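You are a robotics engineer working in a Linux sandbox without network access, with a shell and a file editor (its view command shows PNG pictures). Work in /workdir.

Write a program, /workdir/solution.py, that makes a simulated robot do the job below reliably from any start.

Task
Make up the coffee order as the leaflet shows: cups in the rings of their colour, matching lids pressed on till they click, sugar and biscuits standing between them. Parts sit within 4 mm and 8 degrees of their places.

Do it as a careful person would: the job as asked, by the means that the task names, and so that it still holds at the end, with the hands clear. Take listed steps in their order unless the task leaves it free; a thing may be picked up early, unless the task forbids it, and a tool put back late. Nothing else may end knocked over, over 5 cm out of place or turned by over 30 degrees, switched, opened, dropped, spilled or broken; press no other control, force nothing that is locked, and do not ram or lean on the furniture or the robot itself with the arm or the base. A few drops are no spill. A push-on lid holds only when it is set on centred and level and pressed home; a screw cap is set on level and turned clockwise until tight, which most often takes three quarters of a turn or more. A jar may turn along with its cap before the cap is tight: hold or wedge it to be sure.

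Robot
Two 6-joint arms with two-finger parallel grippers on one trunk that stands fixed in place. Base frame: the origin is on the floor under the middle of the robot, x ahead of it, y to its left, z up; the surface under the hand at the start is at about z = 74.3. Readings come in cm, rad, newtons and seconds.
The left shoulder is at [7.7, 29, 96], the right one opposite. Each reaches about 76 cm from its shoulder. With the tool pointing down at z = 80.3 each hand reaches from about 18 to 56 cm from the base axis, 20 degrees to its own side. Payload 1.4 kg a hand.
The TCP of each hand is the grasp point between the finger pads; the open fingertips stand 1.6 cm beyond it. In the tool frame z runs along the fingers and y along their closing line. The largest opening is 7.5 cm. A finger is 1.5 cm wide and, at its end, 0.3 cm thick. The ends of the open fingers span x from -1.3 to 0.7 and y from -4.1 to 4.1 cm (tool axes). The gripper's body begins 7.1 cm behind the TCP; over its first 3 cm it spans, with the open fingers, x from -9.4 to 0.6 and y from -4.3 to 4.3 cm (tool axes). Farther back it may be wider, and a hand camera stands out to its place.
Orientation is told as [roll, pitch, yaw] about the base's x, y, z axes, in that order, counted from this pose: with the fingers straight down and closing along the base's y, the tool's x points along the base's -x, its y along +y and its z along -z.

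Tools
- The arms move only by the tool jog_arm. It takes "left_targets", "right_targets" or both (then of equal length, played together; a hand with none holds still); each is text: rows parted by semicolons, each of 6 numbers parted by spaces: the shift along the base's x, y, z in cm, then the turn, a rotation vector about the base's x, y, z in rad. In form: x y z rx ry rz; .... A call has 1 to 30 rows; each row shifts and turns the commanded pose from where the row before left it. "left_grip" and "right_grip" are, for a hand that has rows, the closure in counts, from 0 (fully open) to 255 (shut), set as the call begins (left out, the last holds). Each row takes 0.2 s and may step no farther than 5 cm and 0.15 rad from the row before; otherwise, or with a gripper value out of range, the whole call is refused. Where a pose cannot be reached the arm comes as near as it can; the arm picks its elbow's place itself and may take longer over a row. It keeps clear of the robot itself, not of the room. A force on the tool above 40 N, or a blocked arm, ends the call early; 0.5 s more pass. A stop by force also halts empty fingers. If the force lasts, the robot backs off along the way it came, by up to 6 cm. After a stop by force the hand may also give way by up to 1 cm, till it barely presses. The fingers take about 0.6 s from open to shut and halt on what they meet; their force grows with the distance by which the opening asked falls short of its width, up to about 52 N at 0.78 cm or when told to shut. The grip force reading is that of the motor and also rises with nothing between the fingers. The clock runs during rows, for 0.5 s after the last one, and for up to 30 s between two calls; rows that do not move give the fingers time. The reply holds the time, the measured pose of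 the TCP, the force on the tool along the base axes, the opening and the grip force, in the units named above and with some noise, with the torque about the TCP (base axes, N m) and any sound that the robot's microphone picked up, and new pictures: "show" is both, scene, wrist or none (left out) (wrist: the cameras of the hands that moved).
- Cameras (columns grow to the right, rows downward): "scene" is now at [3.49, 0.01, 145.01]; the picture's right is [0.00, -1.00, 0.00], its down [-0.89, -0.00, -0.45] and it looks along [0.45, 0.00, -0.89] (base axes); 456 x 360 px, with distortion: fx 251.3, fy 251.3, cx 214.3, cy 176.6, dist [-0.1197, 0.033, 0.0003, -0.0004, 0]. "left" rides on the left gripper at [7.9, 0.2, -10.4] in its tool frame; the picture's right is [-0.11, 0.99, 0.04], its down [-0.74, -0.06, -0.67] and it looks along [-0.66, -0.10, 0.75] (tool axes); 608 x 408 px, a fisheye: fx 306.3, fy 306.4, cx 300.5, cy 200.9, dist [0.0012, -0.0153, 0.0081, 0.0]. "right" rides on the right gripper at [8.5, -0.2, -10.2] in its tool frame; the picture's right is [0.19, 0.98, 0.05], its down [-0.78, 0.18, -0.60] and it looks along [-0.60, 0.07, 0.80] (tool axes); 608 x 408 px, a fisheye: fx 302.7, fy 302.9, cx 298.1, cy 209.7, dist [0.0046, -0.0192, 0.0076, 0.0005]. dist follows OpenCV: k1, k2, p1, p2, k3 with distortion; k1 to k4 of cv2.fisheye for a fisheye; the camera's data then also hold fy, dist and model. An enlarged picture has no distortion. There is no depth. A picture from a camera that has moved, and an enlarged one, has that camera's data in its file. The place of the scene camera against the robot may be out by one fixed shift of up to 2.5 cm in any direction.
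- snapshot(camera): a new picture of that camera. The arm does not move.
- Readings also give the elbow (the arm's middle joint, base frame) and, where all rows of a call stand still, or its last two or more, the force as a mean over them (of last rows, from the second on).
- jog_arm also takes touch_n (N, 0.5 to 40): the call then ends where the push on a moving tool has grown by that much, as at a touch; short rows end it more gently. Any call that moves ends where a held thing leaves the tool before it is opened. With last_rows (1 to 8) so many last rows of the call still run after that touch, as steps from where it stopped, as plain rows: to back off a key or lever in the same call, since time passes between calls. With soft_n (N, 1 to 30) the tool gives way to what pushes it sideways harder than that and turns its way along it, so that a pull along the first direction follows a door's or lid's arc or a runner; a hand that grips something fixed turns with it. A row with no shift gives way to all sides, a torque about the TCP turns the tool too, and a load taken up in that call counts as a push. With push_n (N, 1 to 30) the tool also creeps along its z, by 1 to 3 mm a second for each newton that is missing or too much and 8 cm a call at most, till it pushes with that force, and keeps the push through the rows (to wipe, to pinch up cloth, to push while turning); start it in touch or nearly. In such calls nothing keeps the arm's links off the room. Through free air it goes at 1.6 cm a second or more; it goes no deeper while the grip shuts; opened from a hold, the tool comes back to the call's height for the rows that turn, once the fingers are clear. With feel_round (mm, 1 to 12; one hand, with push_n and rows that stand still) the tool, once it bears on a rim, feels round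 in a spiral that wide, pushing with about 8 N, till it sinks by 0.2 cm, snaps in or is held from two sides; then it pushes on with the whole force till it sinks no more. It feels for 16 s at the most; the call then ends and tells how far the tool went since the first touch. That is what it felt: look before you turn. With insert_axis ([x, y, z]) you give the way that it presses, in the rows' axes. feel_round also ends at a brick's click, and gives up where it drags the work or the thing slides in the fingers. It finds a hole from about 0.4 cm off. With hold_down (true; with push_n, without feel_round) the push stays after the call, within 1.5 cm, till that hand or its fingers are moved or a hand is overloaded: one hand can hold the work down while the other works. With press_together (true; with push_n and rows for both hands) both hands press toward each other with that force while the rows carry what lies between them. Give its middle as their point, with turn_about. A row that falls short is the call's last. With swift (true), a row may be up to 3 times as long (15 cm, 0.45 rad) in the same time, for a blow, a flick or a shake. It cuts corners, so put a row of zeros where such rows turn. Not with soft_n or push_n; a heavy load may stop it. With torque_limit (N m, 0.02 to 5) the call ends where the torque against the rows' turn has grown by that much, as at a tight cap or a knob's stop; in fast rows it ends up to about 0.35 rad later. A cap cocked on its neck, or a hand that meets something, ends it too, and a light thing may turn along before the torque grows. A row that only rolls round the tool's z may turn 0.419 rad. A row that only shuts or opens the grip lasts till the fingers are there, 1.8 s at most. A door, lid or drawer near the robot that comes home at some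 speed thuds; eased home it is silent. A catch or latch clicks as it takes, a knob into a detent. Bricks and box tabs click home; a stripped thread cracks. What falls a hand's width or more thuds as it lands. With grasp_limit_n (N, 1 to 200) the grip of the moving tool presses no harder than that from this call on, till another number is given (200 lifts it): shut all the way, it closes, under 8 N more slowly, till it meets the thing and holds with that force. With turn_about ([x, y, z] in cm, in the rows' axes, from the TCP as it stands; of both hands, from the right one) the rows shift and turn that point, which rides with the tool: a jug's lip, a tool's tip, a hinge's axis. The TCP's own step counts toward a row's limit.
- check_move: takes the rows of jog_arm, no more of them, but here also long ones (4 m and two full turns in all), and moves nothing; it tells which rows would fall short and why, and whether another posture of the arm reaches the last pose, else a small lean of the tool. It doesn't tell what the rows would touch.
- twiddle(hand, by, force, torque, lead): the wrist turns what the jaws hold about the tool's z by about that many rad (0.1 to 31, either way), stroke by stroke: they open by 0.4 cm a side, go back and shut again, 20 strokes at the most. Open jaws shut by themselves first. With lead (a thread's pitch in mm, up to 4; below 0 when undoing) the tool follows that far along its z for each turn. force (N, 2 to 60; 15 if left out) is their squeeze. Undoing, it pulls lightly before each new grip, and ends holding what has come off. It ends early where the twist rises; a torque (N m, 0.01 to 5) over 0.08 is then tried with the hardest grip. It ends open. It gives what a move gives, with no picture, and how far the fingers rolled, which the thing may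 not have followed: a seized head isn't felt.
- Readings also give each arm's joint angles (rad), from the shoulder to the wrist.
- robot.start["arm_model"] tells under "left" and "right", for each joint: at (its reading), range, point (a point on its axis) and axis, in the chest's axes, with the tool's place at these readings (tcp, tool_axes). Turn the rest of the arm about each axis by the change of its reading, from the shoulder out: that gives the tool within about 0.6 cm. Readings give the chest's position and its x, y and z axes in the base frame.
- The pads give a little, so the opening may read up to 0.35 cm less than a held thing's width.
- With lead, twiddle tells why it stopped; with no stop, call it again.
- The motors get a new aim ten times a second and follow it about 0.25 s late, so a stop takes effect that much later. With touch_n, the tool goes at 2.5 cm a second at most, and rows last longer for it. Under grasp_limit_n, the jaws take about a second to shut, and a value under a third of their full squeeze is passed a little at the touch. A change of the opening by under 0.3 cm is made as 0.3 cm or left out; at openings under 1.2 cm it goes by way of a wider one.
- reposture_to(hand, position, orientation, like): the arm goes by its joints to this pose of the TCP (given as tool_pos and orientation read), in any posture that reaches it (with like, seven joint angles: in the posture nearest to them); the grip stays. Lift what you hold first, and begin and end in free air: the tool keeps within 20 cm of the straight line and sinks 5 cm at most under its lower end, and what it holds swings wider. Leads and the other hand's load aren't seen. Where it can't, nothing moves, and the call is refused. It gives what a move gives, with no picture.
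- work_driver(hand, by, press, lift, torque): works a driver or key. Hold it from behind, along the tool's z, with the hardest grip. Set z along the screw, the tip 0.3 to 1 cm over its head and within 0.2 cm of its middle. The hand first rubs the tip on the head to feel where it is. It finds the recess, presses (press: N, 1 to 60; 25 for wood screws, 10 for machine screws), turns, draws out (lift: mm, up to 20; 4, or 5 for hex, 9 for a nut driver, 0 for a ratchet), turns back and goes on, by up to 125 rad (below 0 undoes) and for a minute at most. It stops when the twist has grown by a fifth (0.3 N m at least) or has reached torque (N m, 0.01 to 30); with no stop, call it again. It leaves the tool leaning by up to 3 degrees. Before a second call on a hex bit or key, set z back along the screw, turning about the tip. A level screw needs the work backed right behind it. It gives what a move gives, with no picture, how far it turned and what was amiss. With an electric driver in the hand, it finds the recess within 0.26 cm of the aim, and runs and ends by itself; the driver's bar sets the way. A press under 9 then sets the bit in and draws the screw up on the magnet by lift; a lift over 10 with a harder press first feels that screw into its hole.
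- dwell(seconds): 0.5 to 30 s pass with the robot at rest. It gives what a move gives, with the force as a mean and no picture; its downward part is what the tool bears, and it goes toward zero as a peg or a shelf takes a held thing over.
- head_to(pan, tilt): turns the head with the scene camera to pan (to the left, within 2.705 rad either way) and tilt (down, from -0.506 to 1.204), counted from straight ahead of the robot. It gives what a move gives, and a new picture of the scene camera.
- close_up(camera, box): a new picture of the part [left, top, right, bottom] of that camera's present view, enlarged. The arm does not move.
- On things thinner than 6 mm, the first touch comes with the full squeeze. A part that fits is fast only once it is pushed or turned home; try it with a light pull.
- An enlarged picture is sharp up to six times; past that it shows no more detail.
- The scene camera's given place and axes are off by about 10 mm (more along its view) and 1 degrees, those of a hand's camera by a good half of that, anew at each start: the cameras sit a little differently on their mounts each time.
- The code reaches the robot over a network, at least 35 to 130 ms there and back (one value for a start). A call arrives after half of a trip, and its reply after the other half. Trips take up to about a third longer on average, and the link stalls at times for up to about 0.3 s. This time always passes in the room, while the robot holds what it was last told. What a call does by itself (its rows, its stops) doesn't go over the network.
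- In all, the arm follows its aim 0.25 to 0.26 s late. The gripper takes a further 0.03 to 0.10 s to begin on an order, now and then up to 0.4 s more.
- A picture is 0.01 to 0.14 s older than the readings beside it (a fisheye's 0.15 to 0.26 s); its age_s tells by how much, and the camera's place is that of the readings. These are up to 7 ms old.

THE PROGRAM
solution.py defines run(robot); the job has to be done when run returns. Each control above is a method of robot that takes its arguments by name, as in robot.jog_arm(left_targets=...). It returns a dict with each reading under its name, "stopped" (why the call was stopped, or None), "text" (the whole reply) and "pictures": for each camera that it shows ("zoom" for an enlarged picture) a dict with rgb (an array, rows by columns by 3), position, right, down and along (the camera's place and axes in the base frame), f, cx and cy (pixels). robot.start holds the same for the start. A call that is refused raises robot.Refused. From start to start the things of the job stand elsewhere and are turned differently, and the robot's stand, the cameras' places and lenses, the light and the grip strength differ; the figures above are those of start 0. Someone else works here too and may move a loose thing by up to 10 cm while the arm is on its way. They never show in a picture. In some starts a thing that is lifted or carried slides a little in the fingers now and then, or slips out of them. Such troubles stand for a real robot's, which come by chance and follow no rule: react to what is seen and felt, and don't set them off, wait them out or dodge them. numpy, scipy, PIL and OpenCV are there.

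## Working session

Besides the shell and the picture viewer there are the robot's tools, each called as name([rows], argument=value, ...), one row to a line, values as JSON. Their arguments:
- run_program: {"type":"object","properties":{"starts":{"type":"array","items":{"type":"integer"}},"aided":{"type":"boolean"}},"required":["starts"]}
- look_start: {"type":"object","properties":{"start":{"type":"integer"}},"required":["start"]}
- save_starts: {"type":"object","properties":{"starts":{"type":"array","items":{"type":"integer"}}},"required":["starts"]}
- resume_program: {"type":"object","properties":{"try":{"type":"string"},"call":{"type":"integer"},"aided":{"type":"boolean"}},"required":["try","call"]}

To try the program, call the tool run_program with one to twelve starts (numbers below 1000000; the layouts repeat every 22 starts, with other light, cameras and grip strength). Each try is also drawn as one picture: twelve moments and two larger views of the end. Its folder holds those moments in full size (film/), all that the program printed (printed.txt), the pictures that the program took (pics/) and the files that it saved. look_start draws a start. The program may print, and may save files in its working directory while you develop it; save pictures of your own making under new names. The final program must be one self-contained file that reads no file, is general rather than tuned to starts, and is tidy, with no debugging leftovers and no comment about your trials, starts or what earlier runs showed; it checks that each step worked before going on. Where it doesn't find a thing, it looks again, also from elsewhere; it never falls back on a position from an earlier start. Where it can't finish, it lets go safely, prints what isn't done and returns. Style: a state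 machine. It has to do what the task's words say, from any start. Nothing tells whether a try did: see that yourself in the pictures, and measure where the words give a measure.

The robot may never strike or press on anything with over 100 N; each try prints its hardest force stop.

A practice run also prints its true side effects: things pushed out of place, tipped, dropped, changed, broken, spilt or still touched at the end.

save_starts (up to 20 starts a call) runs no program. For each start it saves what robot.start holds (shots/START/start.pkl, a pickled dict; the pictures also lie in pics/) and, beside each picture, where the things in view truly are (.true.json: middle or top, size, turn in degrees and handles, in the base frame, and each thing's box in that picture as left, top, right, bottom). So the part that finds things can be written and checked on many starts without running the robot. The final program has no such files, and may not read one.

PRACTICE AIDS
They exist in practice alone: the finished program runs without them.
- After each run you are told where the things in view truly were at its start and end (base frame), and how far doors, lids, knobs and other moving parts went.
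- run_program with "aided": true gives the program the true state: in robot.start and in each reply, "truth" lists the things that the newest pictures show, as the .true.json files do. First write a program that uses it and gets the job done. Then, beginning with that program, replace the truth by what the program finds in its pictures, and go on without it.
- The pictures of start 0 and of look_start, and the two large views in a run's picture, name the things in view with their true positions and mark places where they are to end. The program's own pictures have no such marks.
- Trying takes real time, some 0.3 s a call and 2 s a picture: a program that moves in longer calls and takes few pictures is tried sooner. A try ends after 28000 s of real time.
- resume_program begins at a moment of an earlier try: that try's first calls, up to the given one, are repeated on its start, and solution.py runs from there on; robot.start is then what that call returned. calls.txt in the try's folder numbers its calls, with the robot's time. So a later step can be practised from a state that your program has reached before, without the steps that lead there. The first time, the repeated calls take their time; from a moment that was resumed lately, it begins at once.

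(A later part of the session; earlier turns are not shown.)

```bash
cd /workdir; sed -n 1,330p parts/2_shapes.py
```

```text
# ---------------------------------------------------------------- shapes

# A tint weighs red, green and blue so that the inside of an outline scores above its outside.
ANY = (0.0, 0.0, 0.0)
DARK = (-0.5, -0.3, -0.2)
LIGHT = (0.1, 0.3, 0.6)
YELLOW = (0.0, 0.7, -0.7)
RED = (0.7, -0.7, 0.0)
BROWN = (0.7, 0.0, -0.7)

# Sizes of the set at scale 1; the scale itself is measured.
CARRIER_HALF, CARRIER_TOP, CARRIER_FLOOR = (12.2, 9.0), 3.0, 0.4
RING_AT, RING_RADIUS, WELL_RADIUS = (7.8, 4.6), 3.5, 2.7
SLOT_AT, SLOT_HALF = 6.2, (1.625, 0.925)
HOLE_AT, HOLE_RADIUS = 2.1, 0.7
CADDY_HALF, CADDY_TOP, CADDY_FLOOR, POCKET_AT = (5.8, 2.2), 2.6, 0.6, 3.0
CUP_RADIUS, MOUTH_RADIUS, CUP_HEIGHT = 3.12, 2.89, 6.14
LID_RADIUS, LID_SHOULDER, DOME_RADIUS, LID_HEIGHT = 3.33, 0.58, 2.66, 1.59
STICK_RADIUS, STICK_LENGTH = 0.615, 7.4
BISCUIT_HALF, BISCUIT_LENGTH, BISCUIT_BANDS = (1.5, 0.8), 7.2, ((0.11, 0.42), (6.69, 7.09))

SLIM = ("stick", "biscuit")
RESTING_TILTS = {"cup": (0, 82, 180), "lid": (0, 180), "stick": (0, 90), "biscuit": (0, 90)}
OPENING = 7.5
FINGERTIP = 1.6


def circle(radius, z, count=48, centre=(0, 0)):
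    angles = np.arange(count) * 2 * np.pi / count
    return np.c_[centre[0] + radius * np.cos(angles), centre[1] + radius * np.sin(angles),
                 np.full(count, z)]


def rectangle(half, z, centre=(0, 0)):
    corners = np.array([(1, 1), (-1, 1), (-1, -1), (1, -1)]) * half + centre
    return np.c_[corners, np.full(4, z)]


def revolved(profile, count=48):
    return np.vstack([circle(radius, z, count) for radius, z in profile])


def edge_samples(start, end, spacing, face_a, face_b, inside, tint):
    """Rows of: point, direction, normals of the two faces that meet, inner point, tint."""
    count = max(1, round(norm(end - start) / spacing))
    return [(start + (end - start) * (i + 0.5) / count, unit(end - start), face_a, face_b,
             inside, tint) for i in range(count)]


class Solid:
    """A convex part of a thing. With no tint it only hides what lies behind it."""

    def __init__(self, corners, tint=None, spacing=0.4):
        self.corners = corners = np.asarray(corners, float)
        hull = ConvexHull(corners)
        self.planes = np.unique(hull.equations.round(5), axis=0)
        faces, rows = hull.equations[:, :3], []
        for a, neighbours in enumerate(hull.neighbors if tint else []):
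            for across, b in enumerate(neighbours):
                if a < b and faces[a] @ faces[b] < 0.99999:
                    start, end = corners[np.delete(hull.simplices[a], across)]
                    rows += edge_samples(start, end, spacing, faces[a], faces[b],
                                         corners.mean(axis=0), tint)
        self.edges = np.reshape(rows, (-1, 6, 3))

    def crossed(self, eye, points, margin, reach=1.0):
        """Whether the line from the eye to each point meets the solid grown by the margin."""
        room = margin - self.planes[:, :3] @ eye - self.planes[:, 3]
        rate = (points - eye) @ self.planes[:, :3].T + 1e-12
        enter = np.where(rate < 0, room / rate, 0).max(axis=1)
        leave = np.where(rate > 0, room / rate, reach).min(axis=1)
        return enter < np.minimum(leave, reach)

    def distance(self, points):
        return (points @ self.planes[:, :3].T + self.planes[:, 3]).max(axis=-1)


class Shape:
    """Solids, and marks: closed lines that run anticlockwise on a face, each with its tint."""

    def __init__(self, solids, marks=(), looseness=0.035):
        self.solids, self.marks, self.looseness = solids, list(marks), looseness
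        self.corners = np.vstack([solid.corners for solid in solids])
        self.middle = (self.corners.min(axis=0) + self.corners.max(axis=0)) / 2
        rows = []
        for line, tint in marks:
            face = unit(np.cross(line[1] - line[0], line[2] - line[1]))
            for start, end in zip(line, np.roll(line, 1, axis=0)):
                rows += edge_samples(start, end, 0.4, face, np.zeros(3), line.mean(axis=0), tint)
        self.edges = np.reshape(rows, (-1, 6, 3))

    def marked(self, marks):
        return Shape(self.solids, self.marks + marks, self.looseness)

    def outline(self, eye):
        """The edge samples that show from the eye: the silhouette and the marks."""
        def facing(edges):
            faces = np.einsum("nfk,nk->nf", edges[:, 2:4], eye - edges[:, 0]) > 0
            return edges[faces[:, 0] != faces[:, 1]]

        shown = []
        for solid in self.solids:
            edges = facing(solid.edges)
            for other in self.solids:
                if other is not solid:
                    edges = edges[~other.crossed(eye, edges[:, 0], 0.01, reach=2.0)]
            shown.append(edges)
        return np.vstack(shown + [facing(self.edges)])


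def carrier_shape():
    marks = []
    for side in (1, -1):
        for end, tint in ((1, LIGHT), (-1, DARK)):
            centre = (end * RING_AT[0], side * RING_AT[1])
            marks.append((circle(RING_RADIUS, CARRIER_TOP, 48, centre), tint))
        marks.append((rectangle(SLOT_HALF, CARRIER_TOP, (0, side * SLOT_AT)), DARK))
        marks.append((circle(HOLE_RADIUS, CARRIER_TOP, 24, (0, side * HOLE_AT)), DARK))
    block = np.vstack([rectangle(CARRIER_HALF, z) for z in (0, CARRIER_TOP)])
    return Shape([Solid(block, BROWN, 1.2)], marks)


def cup_shape():
    wall = revolved([(2.28, 0), (CUP_RADIUS - 0.1, CUP_HEIGHT - 0.22)])
    rim = revolved([(CUP_RADIUS - 0.08, CUP_HEIGHT - 0.22), (CUP_RADIUS, CUP_HEIGHT - 0.1),
                    (CUP_RADIUS, CUP_HEIGHT)])
    return Shape([Solid(wall, ANY), Solid(rim, ANY)])


def lid_shape(tint):
    skirt = revolved([(LID_RADIUS, 0), (LID_RADIUS - 0.05, LID_SHOULDER)])
    dome = revolved([(DOME_RADIUS + 0.15, LID_SHOULDER), (DOME_RADIUS - 0.12, LID_HEIGHT)])
    return Shape([Solid(skirt, tint), Solid(dome, tint)])


def stick_shape(round_up_to, looseness):
    """A sugar stick. Fingers flatten it for good, so a held one is round only at its foot."""
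    profile = [(0.4, 0), (STICK_RADIUS, 0.32), (STICK_RADIUS, round_up_to - 0.32),
               (0.4, round_up_to)]
    solids = [Solid(revolved(profile, 20), YELLOW, 0.2)]
    if round_up_to < STICK_LENGTH:
        solids.append(Solid(revolved([(0.65, round_up_to - 0.4), (0.65, STICK_LENGTH)], 20)))
    return Shape(solids, looseness=looseness)


def biscuit_shape():
    (x, y), bevel, foot = BISCUIT_HALF, 0.15, BISCUIT_BANDS[0][1]
    body = [rectangle(half, z) for half in ((x, y - bevel), (x - bevel, y))
            for z in (foot, BISCUIT_LENGTH - bevel)]
    body.append(rectangle((x - bevel, y - bevel), BISCUIT_LENGTH))
    seam = lattice((-x, x), (-y, y), (0, foot))
    bands = [np.array([(1.3, y, low), (-1.3, y, low), (-1.3, y, high), (1.3, y, high)])
             for low, high in BISCUIT_BANDS]
    return Shape([Solid(np.vstack(body), RED, 0.25), Solid(seam)],
                 [(band * (side, side, 1), LIGHT) for band in bands for side in (1, -1)])


def leaflet_shape():
    """A board that leans back, with the room under it and its brown picture of the carrier."""
    def panel(right, left, low, high):
        return np.array([(0.7 * z, y, z) for y, z in ((right, low), (right, high), (left, high),
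                                                      (left, low))])

    board, picture = panel(-21.4, 21.4, 0.2, 25), panel(-19.6, -5.5, 1.4, 9.5)
    return Shape([Solid(np.vstack([board, board * (1, 1, 0)]))],
                 [(board, LIGHT), (picture, BROWN), (picture, DARK)], looseness=0.3)


# Cross-sections of a finger in tool axes: z, x from, x to, thickness.
FINGER = [(FINGERTIP, -0.57, 0.6, 0.285), (-1.0, -2.6, 0.72, 0.66), (-3.6, -5.4, 0.7, 1.7),
          (-5.6, -9.2, 0.6, 2.6)]


def finger_shape(side):
    def section(z, back, front, thickness):
        return lattice((back, front), (0, side * thickness), (z,))
    return Shape([Solid(np.vstack([section(*a), section(*b)])) for a, b in zip(FINGER, FINGER[1:])])


def fingertips_shape():
    """The ends of the two open fingers."""
    solids = []
    for side in (1, -1):
        for i, solid in enumerate(finger_shape(side).solids):
            corners = solid.corners + (0, side * OPENING / 2, 0)
            solids.append(Solid(corners, None if i else DARK, 0.07))
    return Shape(solids)


SHAPES = {
    "carrier": carrier_shape(),
    "black cup": cup_shape(), "white cup": cup_shape(),
    "near cup": cup_shape().marked([(circle(MOUTH_RADIUS, CUP_HEIGHT - 0.03), DARK)]),
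    "black lid": lid_shape(DARK), "white lid": lid_shape(ANY),
    "sugar stick": stick_shape(STICK_LENGTH, 0.2), "held stick": stick_shape(3.8, 0.05),
    "biscuit": biscuit_shape(),
    "caddy": Shape([Solid(np.vstack([rectangle(CADDY_HALF, z) for z in (0, CADDY_TOP)]), BROWN)]),
    "leaflet": leaflet_shape(),
    "robot stand": Shape([Solid(lattice((-20, 16.9), (-43.8, 43.8), (0, 85.3)))]),
    "left finger": finger_shape(1), "right finger": finger_shape(-1),
    "palm": Shape([Solid(lattice((-9.4, 0.6), (-6.5, 6.5), (-8.5, -5.6)))]),
    "fingertips": fingertips_shape(),
}
# A part that has fallen is known by more marks, which tell its top from its foot.
TELLING_MARKS = {
    "cup": [(circle(CUP_RADIUS, CUP_HEIGHT), LIGHT), (circle(2.3, 0)[::-1], LIGHT),
            *SHAPES["near cup"].marks],
    "lid": [(circle(2.03, LID_HEIGHT, 24), ANY), (circle(2.54, LID_HEIGHT, 24), ANY),
            (circle(3.28, LID_SHOULDER, 24), ANY), (circle(2.65, 0.5)[::-1], ANY)],
    "stick": [],
    "biscuit": [(circle(0.92, BISCUIT_HALF[1], 24, (3.0, -0.42))[:, [1, 2, 0]] * (side, side, 1),
                 YELLOW) for side in (1, -1)],
}
SHAPES.update({f"fallen {name}": shape.marked(marks) for name, shape in SHAPES.items()
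               for kind, marks in TELLING_MARKS.items() if kind in name})


@dataclass(eq=False)
class Thing:
    """A shape at a pose; the origin is the middle of its foot. A fit adds how well it matched."""
    name: str
    pose: np.ndarray
    scale: float = 1.0
    match: float = 0.0
    seen: int = 0
    doubt: np.ndarray = None

    @property
    def kind(self):
        return self.name.split()[-1]

    @property
    def position(self):
        return self.pose[:3, 3]

    def world(self, points):
        return put(self.pose, np.multiply(points, self.scale))

    def local(self, points):
        return (points - self.position) @ self.pose[:3, :3] / self.scale

    def corners(self):
        return self.world(SHAPES[self.name].corners)

    def middle(self):
        return self.world(SHAPES[self.name].middle)

    def bottom(self):
        return self.corners()[:, 2].min()

    def top(self):
        return self.corners()[:, 2].max()

    def stands(self):
        return tilt_of(self.pose) < 6 * DEG

    def moved(self, motion):
        return replace(self, pose=motion @ self.pose)

    def from_near(self):
        """The thing as a hand sees it from close by, where both edges of a cup's rim show."""
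        return replace(self, name="near cup" if self.kind == "cup" else self.name)

    def centred(self, middle, rotation):
        """The thing with these axes and with its middle at this point."""
        offset = self.scale * rotation @ SHAPES[self.name].middle
        return replace(self, pose=frame(rotation, middle - offset))

    def flipped(self):
        """The thing turned end for end."""
        return self.centred(self.middle(), self.pose[:3, :3] * (-1, 1, -1))

    def distance(self, points):
        local = self.local(points)
        return self.scale * np.min([s.distance(local) for s in SHAPES[self.name].solids], axis=0)

    def hides(self, eye, points):
        eye, points = self.local(eye), self.local(points)
        return np.any([s.crossed(eye, points, 0.12) for s in SHAPES[self.name].solids], axis=0)


# ---------------------------------------------------------------- fitting outlines

PRINT_SPACING = 0.03


def doubts(across, height, tilt=0.0, yaw=0.0):
    """The covariance of a pose that is uncertain by so many cm and degrees."""
    spread = [across, across, height, tilt * DEG, tilt * DEG, yaw * DEG]
    return np.diag(np.maximum(spread, 1e-5) ** 2)


def outline(view, thing, screens=()):
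    """Points of the thing's outline that no screen hides, their pixels, normals and tints."""
    eye = view.pose[:3, 3]
    edges = SHAPES[thing.name].outline(thing.local(eye))
    edges = edges[view.shows(view.project(thing.world(edges[:, 0])))]
    for screen in screens:
        edges = edges[~screen.hides(eye, thing.world(edges[:, 0]))]
    points = thing.world(edges[:, 0])
    pixels = view.project(points)
    along = unit(view.project(thing.world(edges[:, 0] + 0.01 * edges[:, 1])) - pixels)
    inward = view.project(thing.world(0.99 * edges[:, 0] + 0.01 * edges[:, 4])) - pixels
    normals = along[:, ::-1] * (1, -1)
    normals *= np.where((normals * inward).sum(axis=1) > 0, -1, 1)[:, None]
    return points, pixels, normals, edges[:, 5]


def edge_strength(steps, tints):
    """How well outward colour steps (points x places x rgb) suit the tint of each point."""
    tinted = -np.einsum("npk,nk->np", steps, tints)
    return np.where(tints.any(axis=1)[:, None], tinted, 0.6 * norm(steps, axis=2))


def sweep(view, thing, shifts, blur, screens=()):
    """For each shift of the thing, the share of its outline that lies within blur of an edge."""
    points, _, normals, tints = outline(view, thing, screens)
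    if len(points) < 10:
        return np.zeros(len(shifts))
    stride = 1 + len(points) // 80
    points, normals, tints = points[::stride], normals[::stride], tints[::stride]
    pixels = view.project(points[:, None] + shifts)
    across, down = view.gradient(blur * view.pixels_per_cm(thing.position))
    steps = (view.sample(pixels, across) * normals[:, None, :1]
             + view.sample(pixels, down) * normals[:, None, 1:])
    return (np.tanh(edge_strength(steps, tints) / 20) * view.shows(pixels)).mean(axis=0)


def nearest_edges(view, pixels, normals, tints, window):
    """Offsets along the normals to the best edges within the window, and which are real."""
```

View /workdir/runs/025_start16/film.png

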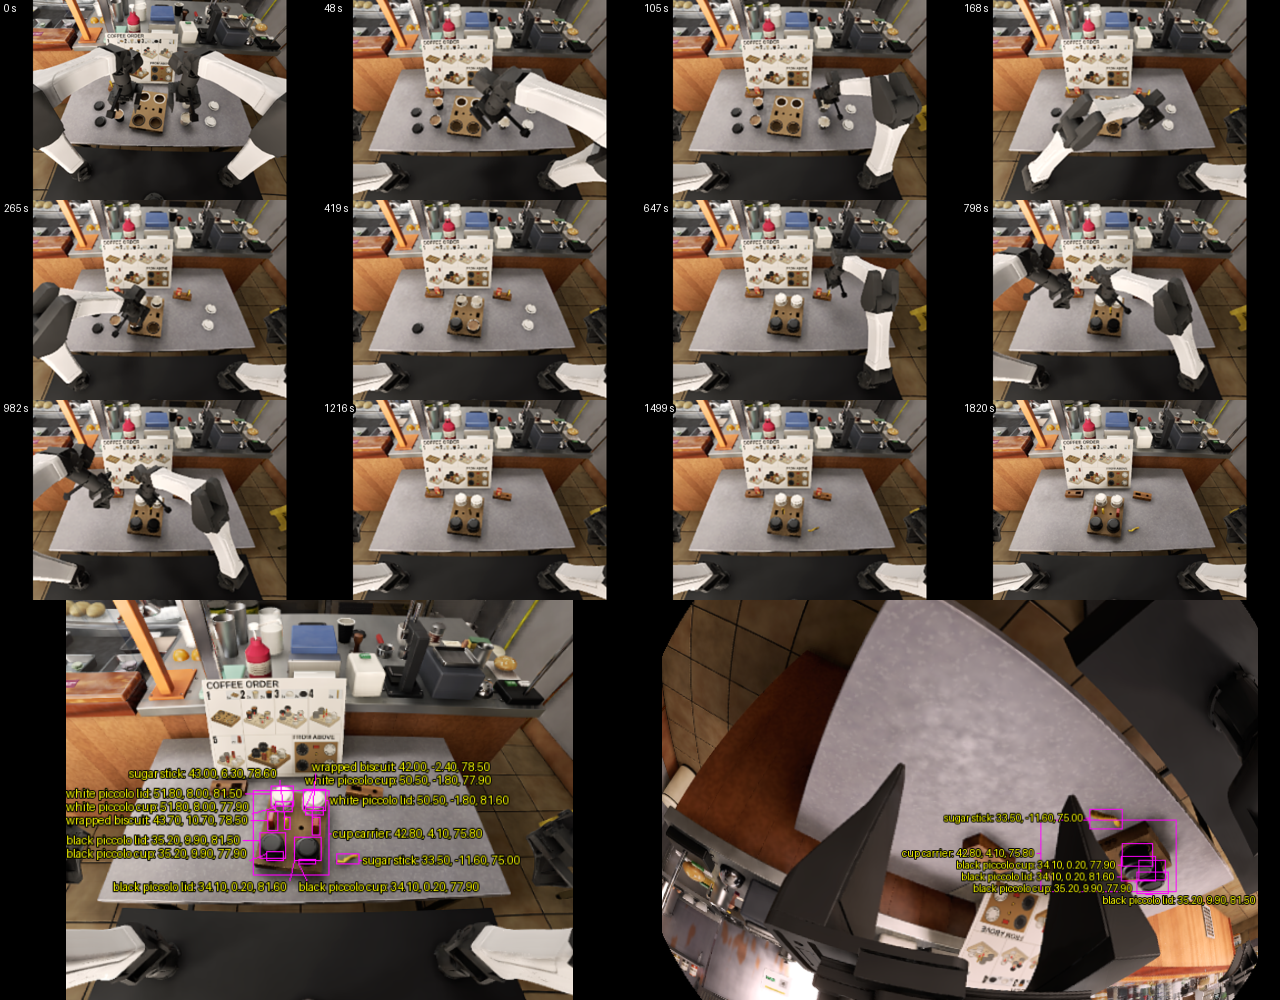

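View /workdir/runs/025_start12/film.png

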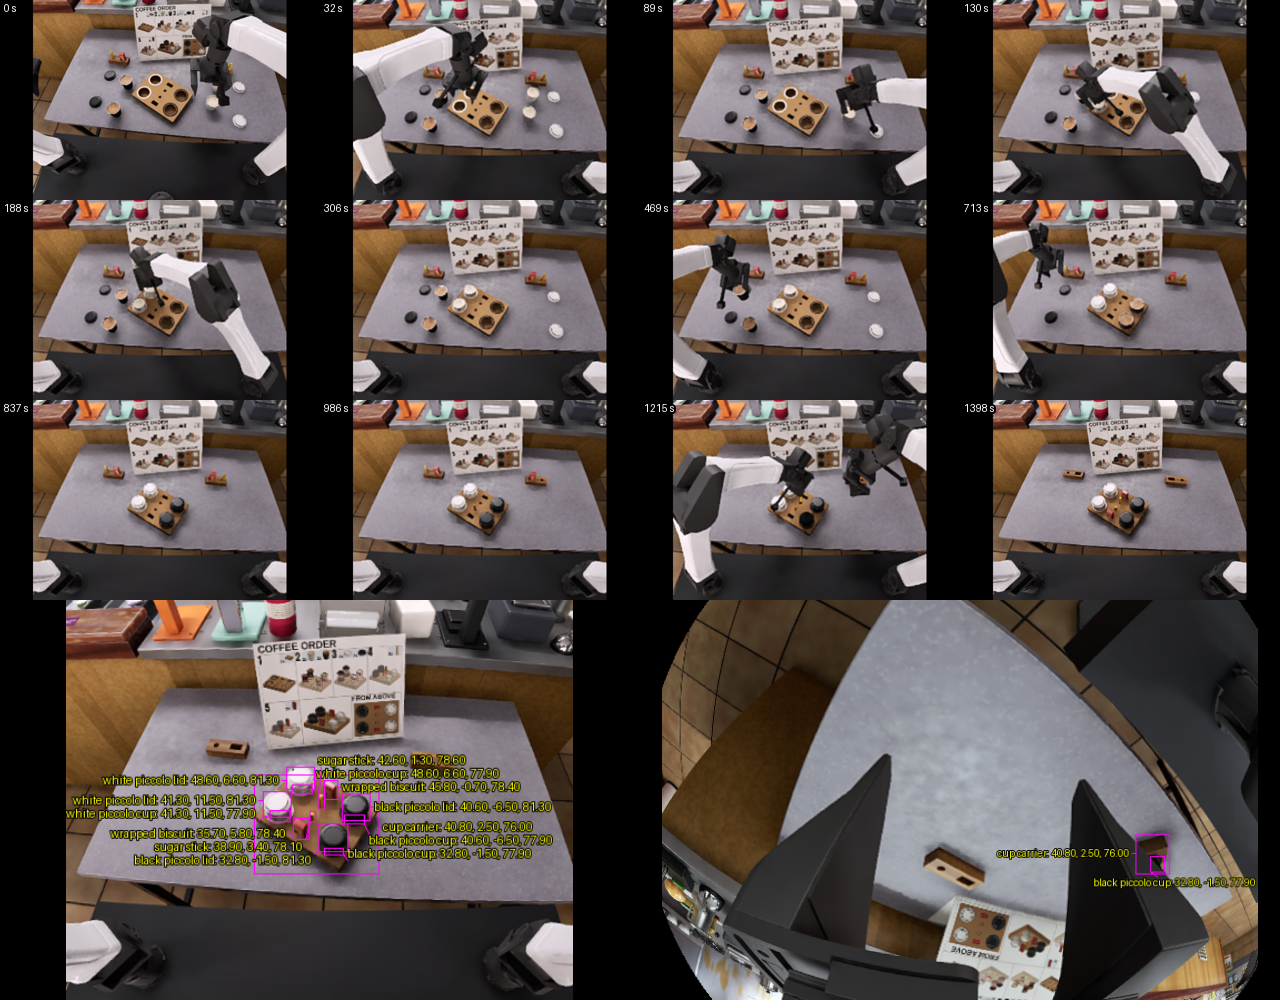

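```bash
cd /workdir; sed -n 330,603p parts/2_shapes.py
```

```text
    """Offsets along the normals to the best edges within the window, and which are real."""
    offsets = np.arange(-np.ceil(window) - 1.5, np.ceil(window) + 1.6, 0.5)
    colours = view.sample(pixels[:, None] + normals[:, None] * offsets[:, None])
    strength = edge_strength(colours[:, 4:] - colours[:, :-4], tints)
    before, here, after = strength[:, :-2], strength[:, 1:-1], strength[:, 2:]
    peaks = np.where((here >= before) & (here > after) & (here > 3), here, 0)
    offsets = offsets[3:-3]
    best = (np.sqrt(peaks) * np.exp(-0.5 * (offsets / window) ** 2)).argmax(axis=1)
    at = np.arange(len(pixels)), best
    bend = np.minimum(before[at] - 2 * here[at] + after[at], -1e-6)
    return offsets[best] + np.clip(0.25 * (before[at] - after[at]) / bend, -0.5, 0.5), peaks[at] > 0


def pulls(view, thing, screens, window):
    """A row for each point of the outline: how a step of the thing moves it, how far off its edge
    lies, how far that was sought and whether it is real. The unit is what counts as a hit."""
    points, pixels, normals, tints = outline(view, thing, screens)
    if not len(points):
        return np.zeros((0, 9))
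    per_cm = view.pixels_per_cm(thing.position)
    close = np.hypot(0.9, SHAPES[thing.name].looseness * per_cm)
    reach = np.full(len(points), max(window * per_cm, 2 * close))
    offsets, real = nearest_edges(view, pixels, normals, tints, reach[0])
    slopes = (view.project(points[:, None] + 0.01 * np.eye(3)) - pixels[:, None]) / 0.01
    pull = np.einsum("nak,nk->na", slopes, normals)
    return np.c_[np.c_[pull, np.cross(points - thing.position, pull), offsets, reach] / close, real]


def fit(views, thing, doubt, screens=(), window=0.4):
    """The thing moved onto the edges of one or more views, as far as the doubt about it allows."""
    prior, firmness = thing.pose, inv(doubt)
    for share in (1, 0.7, 0.5, 0.35, 0.25, 0.2):
        rows = np.vstack([pulls(view, thing, screens, share * window) for view in np.ravel(views)])
        if len(rows) < 12:
            return replace(thing, match=0.0, seen=0)
        jacobian, (offsets, reach, real) = rows[:, :6], rows[:, 6:].T
        step, back = np.zeros(6), gap(prior, thing.pose)
        for spread in (reach, reach / 2, reach / 4, reach / 5):
            weights = real / (1 + ((offsets - jacobian @ step) / spread) ** 2)
            doubt = inv(jacobian.T @ (jacobian * weights[:, None]) + firmness)
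            step = doubt @ (jacobian.T @ (weights * offsets) + firmness @ back)
        hits = real * (abs(offsets - jacobian @ step) < 1)
        thing = replace(thing, pose=nudged(thing.pose, step), match=hits.mean(), seen=hits.sum(),
                        doubt=doubt)
    return thing


def worth(found):
    return found.match * np.sqrt(found.seen)


def best_match(fits):
    return max(fits, key=lambda found: found.match)


def peaks_of(scores, spots, apart):
    """The best score with its spot, and the best one that lies apart from that."""
    first = scores.argmax()
    second = np.where(norm(spots - spots[first], axis=1) < apart, -1, scores).argmax()
    return [(scores[i], spots[i]) for i in (first, second)]


def seek(views, thing, radius, doubt, screens=(), axes=np.eye(3), depths=(0,), angles=(0,)):
    """The best fit within the radius along two axes, at depths along and angles about the third."""
    spacing = max(0.12, radius / 16)
    span = np.arange(-radius, radius + spacing / 2, spacing)
    shifts = lattice(span, span, depths) @ axes.T
    starts = []
    for angle in angles:
        turned = replace(thing, pose=nudged(thing.pose, np.r_[0, 0, 0, angle * axes[:, 2]]))
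        scores = sum(sweep(view, turned, shifts, 0.7 * spacing, screens)
                     for view in np.ravel(views))
        starts += [(score, shifted(turned.pose, shift))
                   for score, shift in peaks_of(scores, shifts, 3 * spacing)]
    starts.sort(key=lambda start: -start[0])
    fits = [fit(views, replace(thing, pose=pose), doubt, screens) for _, pose in starts[:3]]
    return max(fits, key=worth)


def scan(view, thing, spots, turns, screens, count):
    """The best fits of the thing at the spots, in one of the turns, with their clearness."""
    spots = spots[view.shows(view.project(spots))]
    if not len(spots):
        return []
    tiles = (spots[:, :2] // 14) @ (1, 100)
    scores = np.zeros((len(turns), len(spots)))
    for (i, rotation), tile in itertools.product(enumerate(turns), np.unique(tiles)):
        near = spots[tiles == tile]
        sample = replace(thing, pose=frame(rotation, near.mean(axis=0)))
        scores[i, tiles == tile] = sweep(view, sample, near - sample.position, 0.35)
    found = []
    for _ in range(count):
        i, best = np.unravel_index(scores.argmax(), scores.shape)
        scores[:, norm(spots - spots[best], axis=1) < 3] = -1
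        candidate = seek(view, replace(thing, pose=frame(turns[i], spots[best])), 0.8,
                         doubts(1, 0.05, 0, 15 * (len(turns) > 1)), screens)
        if candidate.seen > 12:
            found.append((clearness(view, candidate, screens), candidate))
    return found


def fit_loosely(views, thing, doubt, screens):
    """A fit in views of which each may be out by a few mm."""
    thing = fit(views, thing, doubt, screens, window=0.6)
    for _ in range(2):
        each = [seek(view, thing, 0.36, doubts(0.2, 0.2), screens, view.pose[:3, :3])
                for view in views]
        agreed = [view.shifted(thing.position - seen.position) for view, seen in zip(views, each)]
        thing = fit(agreed, thing, doubt, screens, window=0.25)
    return thing


def attitudes(kind, tilts):
    """The axes of a part of this kind at these tilts, turned every way in steps of 15 degrees."""
    for tilt in np.multiply(tilts, DEG):
        count = 24 if kind == "biscuit" else max(1, round(24 * np.sin(tilt)))
        twists = (0, np.pi / 2) if kind == "biscuit" else (0,)
        for yaw, twist in itertools.product(np.arange(count) * 2 * np.pi / count, twists):
            yield Rotation.from_euler("ZYZ", (yaw, tilt, twist)).as_matrix()


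def likeliest(views, choices, count):
    """Of things that each come with the spots where their middle may be, the best placed ones."""
    starts = []
    for thing, spots in choices:
        if len(spots):
            scores = sum(sweep(view, thing, spots - thing.middle(), 0.2) for view in views)
            starts += [(score, thing.centred(spot, thing.pose[:3, :3]))
                       for score, spot in peaks_of(scores, spots, 0.8)]
    return [thing for _, thing in sorted(starts, key=lambda start: -start[0])[:count]]


def resting_fits(views, part, place, things):
    """Fits of the part within 3 cm of the place, at rest on the table or on top of a thing."""
    span = np.arange(-3, 3.1, 0.3)
    levels = [things[0].bottom()] + [thing.top() for thing in things if thing.distance(place) < 4]
    samples = [part.centred(place, axes) for axes in attitudes(part.kind, RESTING_TILTS[part.kind])]
    samples = [sample.moved(frame(position=(level - sample.bottom()) * UP))
               for sample in samples for level in np.unique(np.round(levels, 1))]
    choices = [(sample, sample.middle() + lattice(span, span, (0,))) for sample in samples]
    return [fit_loosely(views, start, doubts(0.5, 0.01, 0, 10), things)
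            for start in likeliest(views, choices, 8)]


def leaning_fits(views, part, place, things, resting):
    """Fits of the part within 3 cm of the place, leaning on one of the things in any way. The
    best of these and of the resting fits are also tried end for end."""
    table, span = things[0].bottom(), np.arange(-3, 3.1, 0.5)
    spots = (*place[:2], table) + lattice(span, span, np.arange(1, 12, 0.5))
    room = np.min([thing.distance(spots) for thing in things], axis=0)
    spots = spots[(room > -0.5) & (room < 4)]
    tilts = range(0, {"lid": 181, "stick": 91}.get(part.kind, 136), 15)
    samples = [part.centred(place, axes) for axes in attitudes(part.kind, tilts)]
    choices = [(sample, spots[spots[:, 2] - place[2] > table - sample.bottom() - 0.5])
               for sample in samples]
    fits = [fit_loosely(views, start, doubts(0.5, 0.5, 10, 10), things)
            for start in likeliest(views, choices, 14)]
    for found in sorted(fits, key=worth)[-3:] + sorted(resting, key=worth)[-1:]:
        near = found.middle() + 0.4 * lattice(span, span, span)
        fits += [fit_loosely(views, start, doubts(0.5, 0.5, 10, 10), things)
                 for start in likeliest(views, [(found.flipped(), near)], 2)]
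    return [found for found in fits if found.bottom() > table - 0.5
            and min(thing.distance(found.corners()).min() for thing in things) < 0.6]


def locate(views, part, place, things):
    """The part as it has come to rest near the place, after a fall."""
    def belief(found):
        sunk = -min(thing.distance(found.corners()).min() for thing in things)
        return worth(found) * (1.12 if found in resting else 1) * (1 - 0.15 * np.clip(sunk, 0, 1))

    def roundness_of_foot(stick):
        foot = replace(stick, name="held stick")
        return fit_loosely(views, foot, doubts(0.1, 0.01, 0, 1), things).match

    fallen = replace(part, name=f"fallen {part.name}")
    resting = resting_fits(views, fallen, place, things)
    best = max(resting + leaning_fits(views, fallen, place, things, resting), key=belief)
    if part.kind in SLIM and abs(best.pose[2, 2]) > 0.5:
        best = max(best, best.flipped(), key=lambda either: either.pose[2, 2])
    elif part.kind == "stick":
        best = max(best, best.flipped(), key=roundness_of_foot)
    return replace(best, name=part.name)


def clearness(view, thing, screens=()):
    """How sharply the outline stands out, from 0 to 1; each third of it has to show."""
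    points, pixels, normals, tints = outline(view, thing, screens)
    inside, outside = view.sample(np.array([pixels - 1.5 * normals, pixels + 1.5 * normals]))
    strength = np.tanh(edge_strength((outside - inside)[:, None], tints)[:, 0] / 15)
    thirds = [max(part.mean(), 0) for part in np.array_split(strength[points[:, 2].argsort()], 3)]
    share = len(points) / len(SHAPES[thing.name].outline(thing.local(view.pose[:3, 3])))
    return thing.match * np.sqrt(min(thirds) * np.mean(thirds) * share)


def looks_right(view, thing, screens=()):
    """Whether a cup or lid is as dark as its name says, and its top as plain as it should be."""
    points, pixels, normals, _ = outline(view, thing, screens)
    steps = normals * view.pixels_per_cm(thing.position)
    inside, outside = view.sample(np.array([pixels - 0.3 * steps, pixels + 1.2 * steps])).mean(2)
    shade = np.median(inside[points[:, 2] <= np.quantile(points[:, 2], 0.25)]) / np.median(outside)
    top, black = (CUP_HEIGHT - 0.5, 0.3) if thing.kind == "cup" else (LID_HEIGHT, 0.6)
    disc = thing.world(revolved([(0.6, top), (1.2, top), (1.8, top)], 12))
    for screen in screens:
        disc = disc[~screen.hides(view.pose[:3, 3], disc)]
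    if len(disc) < 6 or (shade < black) != ("black" in thing.name):
        return False
    return np.ptp(np.quantile(view.sample(view.project(disc)[None]).mean(2), (0.1, 0.9))) < 50


def print_of(view, stick, screens):
    """The side of the stick that faces the camera, unrolled, as steps of brightness along it."""
    eye, heights = view.pose[:3, 3], np.arange(1.1, 3.8, PRINT_SPACING)
    angles = bearing(stick.local(eye)) + np.arange(-60, 61, 4) * DEG
    z, angle, radius = lattice(heights, angles, (STICK_RADIUS,)).T
    points = stick.world(np.c_[radius * np.cos(angle), radius * np.sin(angle), z])
    red = view.sample(view.project(points)[None])[0, :, 0]
    red[np.any([screen.hides(eye, points) for screen in screens], axis=0)] = np.nan
    return np.nan_to_num(np.gradient(np.log(red + 20).reshape(len(heights), -1), axis=0))


def print_lag(before, after):
    """By how much the print has moved up the stick between two sets of unrolled pictures."""
    below, above = round(0.2 / PRINT_SPACING), round(0.8 / PRINT_SPACING)
    scores = sum(cv2.matchTemplate(new, old[below:-above, 3:-3], cv2.TM_CCORR).max(axis=1)
                 for old, new in zip(before, after))
    return (scores.argmax() - below) * PRINT_SPACING


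def shade_and_warmth(rgb):
    rgb = rgb.astype(np.float32) + 12
    warmth = (rgb[..., 0] - rgb[..., 2]) / (rgb[..., 0] + rgb[..., 2])
    return np.dstack([np.sqrt(rgb.mean(axis=2) / 255), 1.2 * warmth])


def carrier_pattern(yaw, scale, cell):
    """How the empty carrier looks from above, with rows along x and columns along y."""
    span = np.arange(-16, 16.01, cell) / scale
    u, v = np.meshgrid(span, span, indexing="ij")
    x, y = u * np.cos(yaw) + v * np.sin(yaw), abs(v * np.cos(yaw) - u * np.sin(yaw))
    from_ring = np.hypot(abs(x) - RING_AT[0], y - RING_AT[1])
    rgb = np.full(x.shape + (3,), 150)
    rgb[(abs(x) < CARRIER_HALF[0]) & (y < CARRIER_HALF[1])] = (200, 165, 105)
    rgb[(from_ring < RING_RADIUS) & (x > 0)] = 245
    rgb[(from_ring < RING_RADIUS) & (x < 0)] = 60
    rgb[from_ring < WELL_RADIUS] = (70, 50, 25)
    rgb[np.hypot(x, y - HOLE_AT) < HOLE_RADIUS] = (20, 12, 5)
    rgb[(abs(x) < SLOT_HALF[0]) & (abs(y - SLOT_AT) < SLOT_HALF[1])] = (20, 12, 5)
    return shade_and_warmth(rgb)


def find_carrier(view, guess, radius, yaws, screens=()):
    """The carrier within the radius of the guess, turned from it by about one of the yaws."""
    cell = 0.4
    top, eye = guess.world(CARRIER_TOP * UP), view.pose[:3, 3]
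    span = np.arange(-radius - 16, radius + 16.01, cell)
    pixels = view.project(top + lattice(span, span, (0,)).reshape(len(span), -1, 3))
    plan = shade_and_warmth(view.sample(pixels))
    plan[~view.shows(pixels)] = plan.mean(axis=(0, 1))
    starts = []
    for yaw, zoom in itertools.product(yaw_of(guess.pose) + yaws, (0.88, 0.94, 1, 1.06, 1.13)):
        pattern = carrier_pattern(yaw, zoom * guess.scale, cell)
        scores = cv2.matchTemplate(plan, pattern, cv2.TM_CCOEFF_NORMED)
        _, score, _, (column, row) = cv2.minMaxLoc(scores)
        middle = eye + (top + (row * cell - radius, column * cell - radius, 0) - eye) / zoom
        starts.append((score, upright(middle - guess.scale * CARRIER_TOP * UP, yaw)))
    starts.sort(key=lambda start: -start[0])
    fits = []
    for _, pose in starts[:4]:
        rough = fit(view, replace(guess, pose=pose), doubts(2, 2, 4, 4), screens, window=0.9)
        fits.append(fit(view, rough, doubts(2, 2, 4, 4), screens))
    return max(fits, key=lambda found: found.seen)
```

```bash
cd /workdir; sed -n 1,110p parts/4_plan.py; head -c 1500 runs/025_start16/calls.txt; ls runs/025_start16/pics | wc -l; ls runs/025_start16/pics | head; grep -n "grasp_limit" runs/025_start16/calls.txt | cut -c1-60,200-420
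```

```text
# ---------------------------------------------------------------- planning

@dataclass(frozen=True)
class Handling:
    """How a kind of part is taken and put in; lengths are at scale 1."""
    play: float     # how much wider than the part the fingers open
    squeeze: float  # N
    sway: float     # degrees by which the part may tilt in the grip
    slide: float    # how far it may slide in the grip and still be held
    aim: float      # how nearly it has to be over its seat before it is lowered
    depth: float    # how far it sinks into its seat


@dataclass(frozen=True)
class Hold:
    """Where the fingers can take a kind of part; lengths are at scale 1."""
    height: float            # of the fingertips over the part's foot
    width: float             # of the part between them
    bite: tuple              # the point of the tool through which the part's axis passes
    leans: range             # of the tool from that axis, in degrees
    turn: tuple = (0, 0, 0)  # of all this about the part's middle


WELL_DEPTH = CARRIER_TOP - CARRIER_FLOOR
HANDLING = {
    "cup": Handling(2.0, 12, 0.5, 2.4, 0.2, WELL_DEPTH),
    "lid": Handling(0.95, 12, 0.5, 1.2, 0.1, 0.45),
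    "stick": Handling(1.5, 1, 4, 3.0, 0.08, WELL_DEPTH),
    "biscuit": Handling(1.5, 8, 2, 3.0, 0.1, WELL_DEPTH),
}
DEEP, SHALLOW = (-0.1, 0, 0.4), (0, 0, 1.35)
CROSSWISE, UPTURNED = (0, 0, np.pi / 2), (np.pi, 0, 0)
FROM_THE_END, FROM_ALL_ROUND = range(-30, 55, 6), range(-138, 139, 6)
# A part that stands is taken by the first hold; the others are for one that has fallen.
HOLDS = {
    "cup": [Hold(4.1, 6.03, DEEP, FROM_ALL_ROUND), Hold(4.1, 5.0, DEEP, FROM_THE_END, UPTURNED)],
    "lid": [Hold(LID_SHOULDER + 0.25, 2 * DOME_RADIUS, (0.25, 0, FINGERTIP), FROM_THE_END),
            Hold(0.55, 2 * LID_RADIUS, (0, 0, 1.0), range(-60, 91, 6), UPTURNED)],
    "stick": [Hold(5.0, 2 * STICK_RADIUS, bite, FROM_ALL_ROUND) for bite in (DEEP, SHALLOW)],
    "biscuit": [Hold(4.1, 2 * BISCUIT_HALF[0], DEEP, FROM_ALL_ROUND, CROSSWISE),
                Hold(4.1, 2 * BISCUIT_HALF[0], SHALLOW, FROM_ALL_ROUND, CROSSWISE),
                Hold(1.5, 2 * BISCUIT_HALF[0], SHALLOW, FROM_ALL_ROUND, CROSSWISE),
                Hold(4.1, 2 * BISCUIT_HALF[1], SHALLOW, FROM_ALL_ROUND)],
}
LEANS = (20, 15, 25, 10, 30, 34, 38, 42, 46, 50, 54, 0, -6, -12, -18)
TRAVEL_HEIGHT = 9.4
HANDOVER = np.array([38.0, 0.0, 22.0])
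HAND_POINTS = np.vstack([HAND_CAMERA + 1.2 * lattice((-1, 0, 1), (-1, 0, 1), (-1, 0, 1)),
                         lattice((1, 3, 5, 7), (-1, 1), (-11,)),
                         lattice((-9.4, -4.4, 0.6), (-6.5, -3, 0, 3, 6.5), (-6.5,))])
FINGER_ENDS = lattice(FINGER[0][1:3], (0,), (FINGERTIP,))


class Grip:
    """A hold on a part at one lean, with the tool's pose in the part's axes."""

    def __init__(self, part, hold, lean, merit):
        axes, middle = tool_axes(0, lean * DEG), part.scale * SHAPES[part.name].middle
        tips = np.r_[(axes @ hold.bite)[:2], (FINGER_ENDS @ axes[2]).min()]
        from_middle = hold.height * part.scale * UP - tips - middle
        self.tool = frame(turn(hold.turn), middle) @ frame(axes, from_middle)
        self.merit = merit
        self.width = hold.width * part.scale
        self.opening = min(OPENING, self.width + HANDLING[part.kind].play)
        sides = np.array([1, -1])
        self.points = np.vstack([
            *(lattice(np.linspace(back, front, 4), sides * (self.opening / 2 + thickness), (z,))
              for z, back, front, thickness in FINGER), HAND_POINTS])

    def hand(self, tool):
        """Points of the open hand that need room; the fingertips need less of it below them."""
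        return put(tool, self.points) + 0.4 * UP * (self.points[:, 2:] == FINGERTIP)


def grips_on(part):
    """The grips on the part as it is now, the best first."""
    if part.stands():
        choices, span = [(HOLDS[part.kind][0], lean) for lean in LEANS], 25
    else:
        choices, span = [(hold, lean) for hold in HOLDS[part.kind] for lean in hold.leans], 80
    grips = [Grip(part, hold, lean, 2 - abs(lean - LEANS[0]) / span) for hold, lean in choices]
    return sorted(grips, key=lambda grip: -grip.merit)


@dataclass(eq=False)
class Seat:
    """Where a part belongs, and the part once it is there; both in the carrier's axes."""
    name: str
    at: np.ndarray
    under: "Seat" = None
    part: Thing = None

    @property
    def kind(self):
        return self.name.split()[-1]

    def is_ready(self):
        return not self.part and (not self.under or self.under.part)

    def pose(self, carrier):
        """Where the part's foot has to go. A lid goes where its cup really stands."""
        place = self.at * carrier.scale
        if self.under and self.under.part:
            place = np.r_[self.under.part.world(CUP_HEIGHT * UP)[:2], place[2]]
        return carrier.pose @ frame(position=place)


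def seats_of_the_order():
    """All seats, in the order of the leaflet's steps."""
    sides, to_lid = (1, -1), (CUP_HEIGHT - HANDLING["lid"].depth) * UP
1 3.9 s jog_arm
2 7.9 s jog_arm
3 9.1 s head_to
4 10.4 s close_up
5 14.3 s jog_arm
6 14.6 s close_up
7 15.1 s snapshot
8 18.2 s jog_arm
9 18.3 s snapshot
10 21.0 s jog_arm
11 21.2 s snapshot
12 24.0 s jog_arm
13 24.1 s snapshot
14 27.1 s jog_arm
15 27.2 s snapshot
16 30.6 s jog_arm
17 33.5 s jog_arm
18 33.6 s snapshot
19 37.3 s jog_arm
20 37.4 s snapshot
21 42.5 s jog_arm
22 46.9 s jog_arm
23 47.1 s close_up
24 47.5 s snapshot
25 51.4 s jog_arm
26 51.5 s close_up
27 52.0 s snapshot
28 55.7 s jog_arm
29 55.9 s snapshot
30 59.8 s jog_arm
31 60.0 s snapshot
32 63.8 s jog_arm
33 64.0 s snapshot
34 69.6 s jog_arm
35 69.8 s snapshot
36 74.0 s jog_arm
37 74.1 s snapshot
38 80.4 s jog_arm
39 81.7 s snapshot
40 83.8 s close_up
41 84.0 s close_up
42 84.1 s close_up
43 92.5 s jog_arm
44 94.2 s jog_arm
45 94.3 s close_up
46 96.2 s jog_arm
47 96.4 s close_up
48 98.1 s jog_arm
49 98.3 s close_up
50 99.8 s jog_arm
51 101.5 s jog_arm
52 103.1 s jog_arm
53 104.5 s jog_arm
54 107.0 s jog_arm
55 110.0 s jog_arm
56 113.5 s jog_arm
57 113.7 s close_up
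58 117.6 s jog_arm
59 117.7 s close_up
60 119.8 s jog_arm
61 120.0 s snapshot
62 121.8 s jog_arm
63 122.0 s snapshot
64 123.7 s jog_arm
65 123.8 s snapshot
66 125.5 s jog_arm
67 125.6 s snapshot
68 127.1 s jog_arm
69 127.2 s snapshot
70 128.7 s jog_arm
71 128.9 s snapshot
72 130.3 s jog_arm
73 131.8 s jog_arm
74 133.2 s jog_arm
75 134.7 s jog_arm
76 136.1 s jog_arm
77 137.6 s jog_arm
78 139.4 s jog_arm
79 142.0 s jog_arm
80 142.2 s snapshot
81 142.41112
000_left.json
000_left.png
000_right.json
000_right.png
000_scene.json
000_scene.png
004_scene.json
004_scene.png
005_zoom.json
005_zoom.png
```

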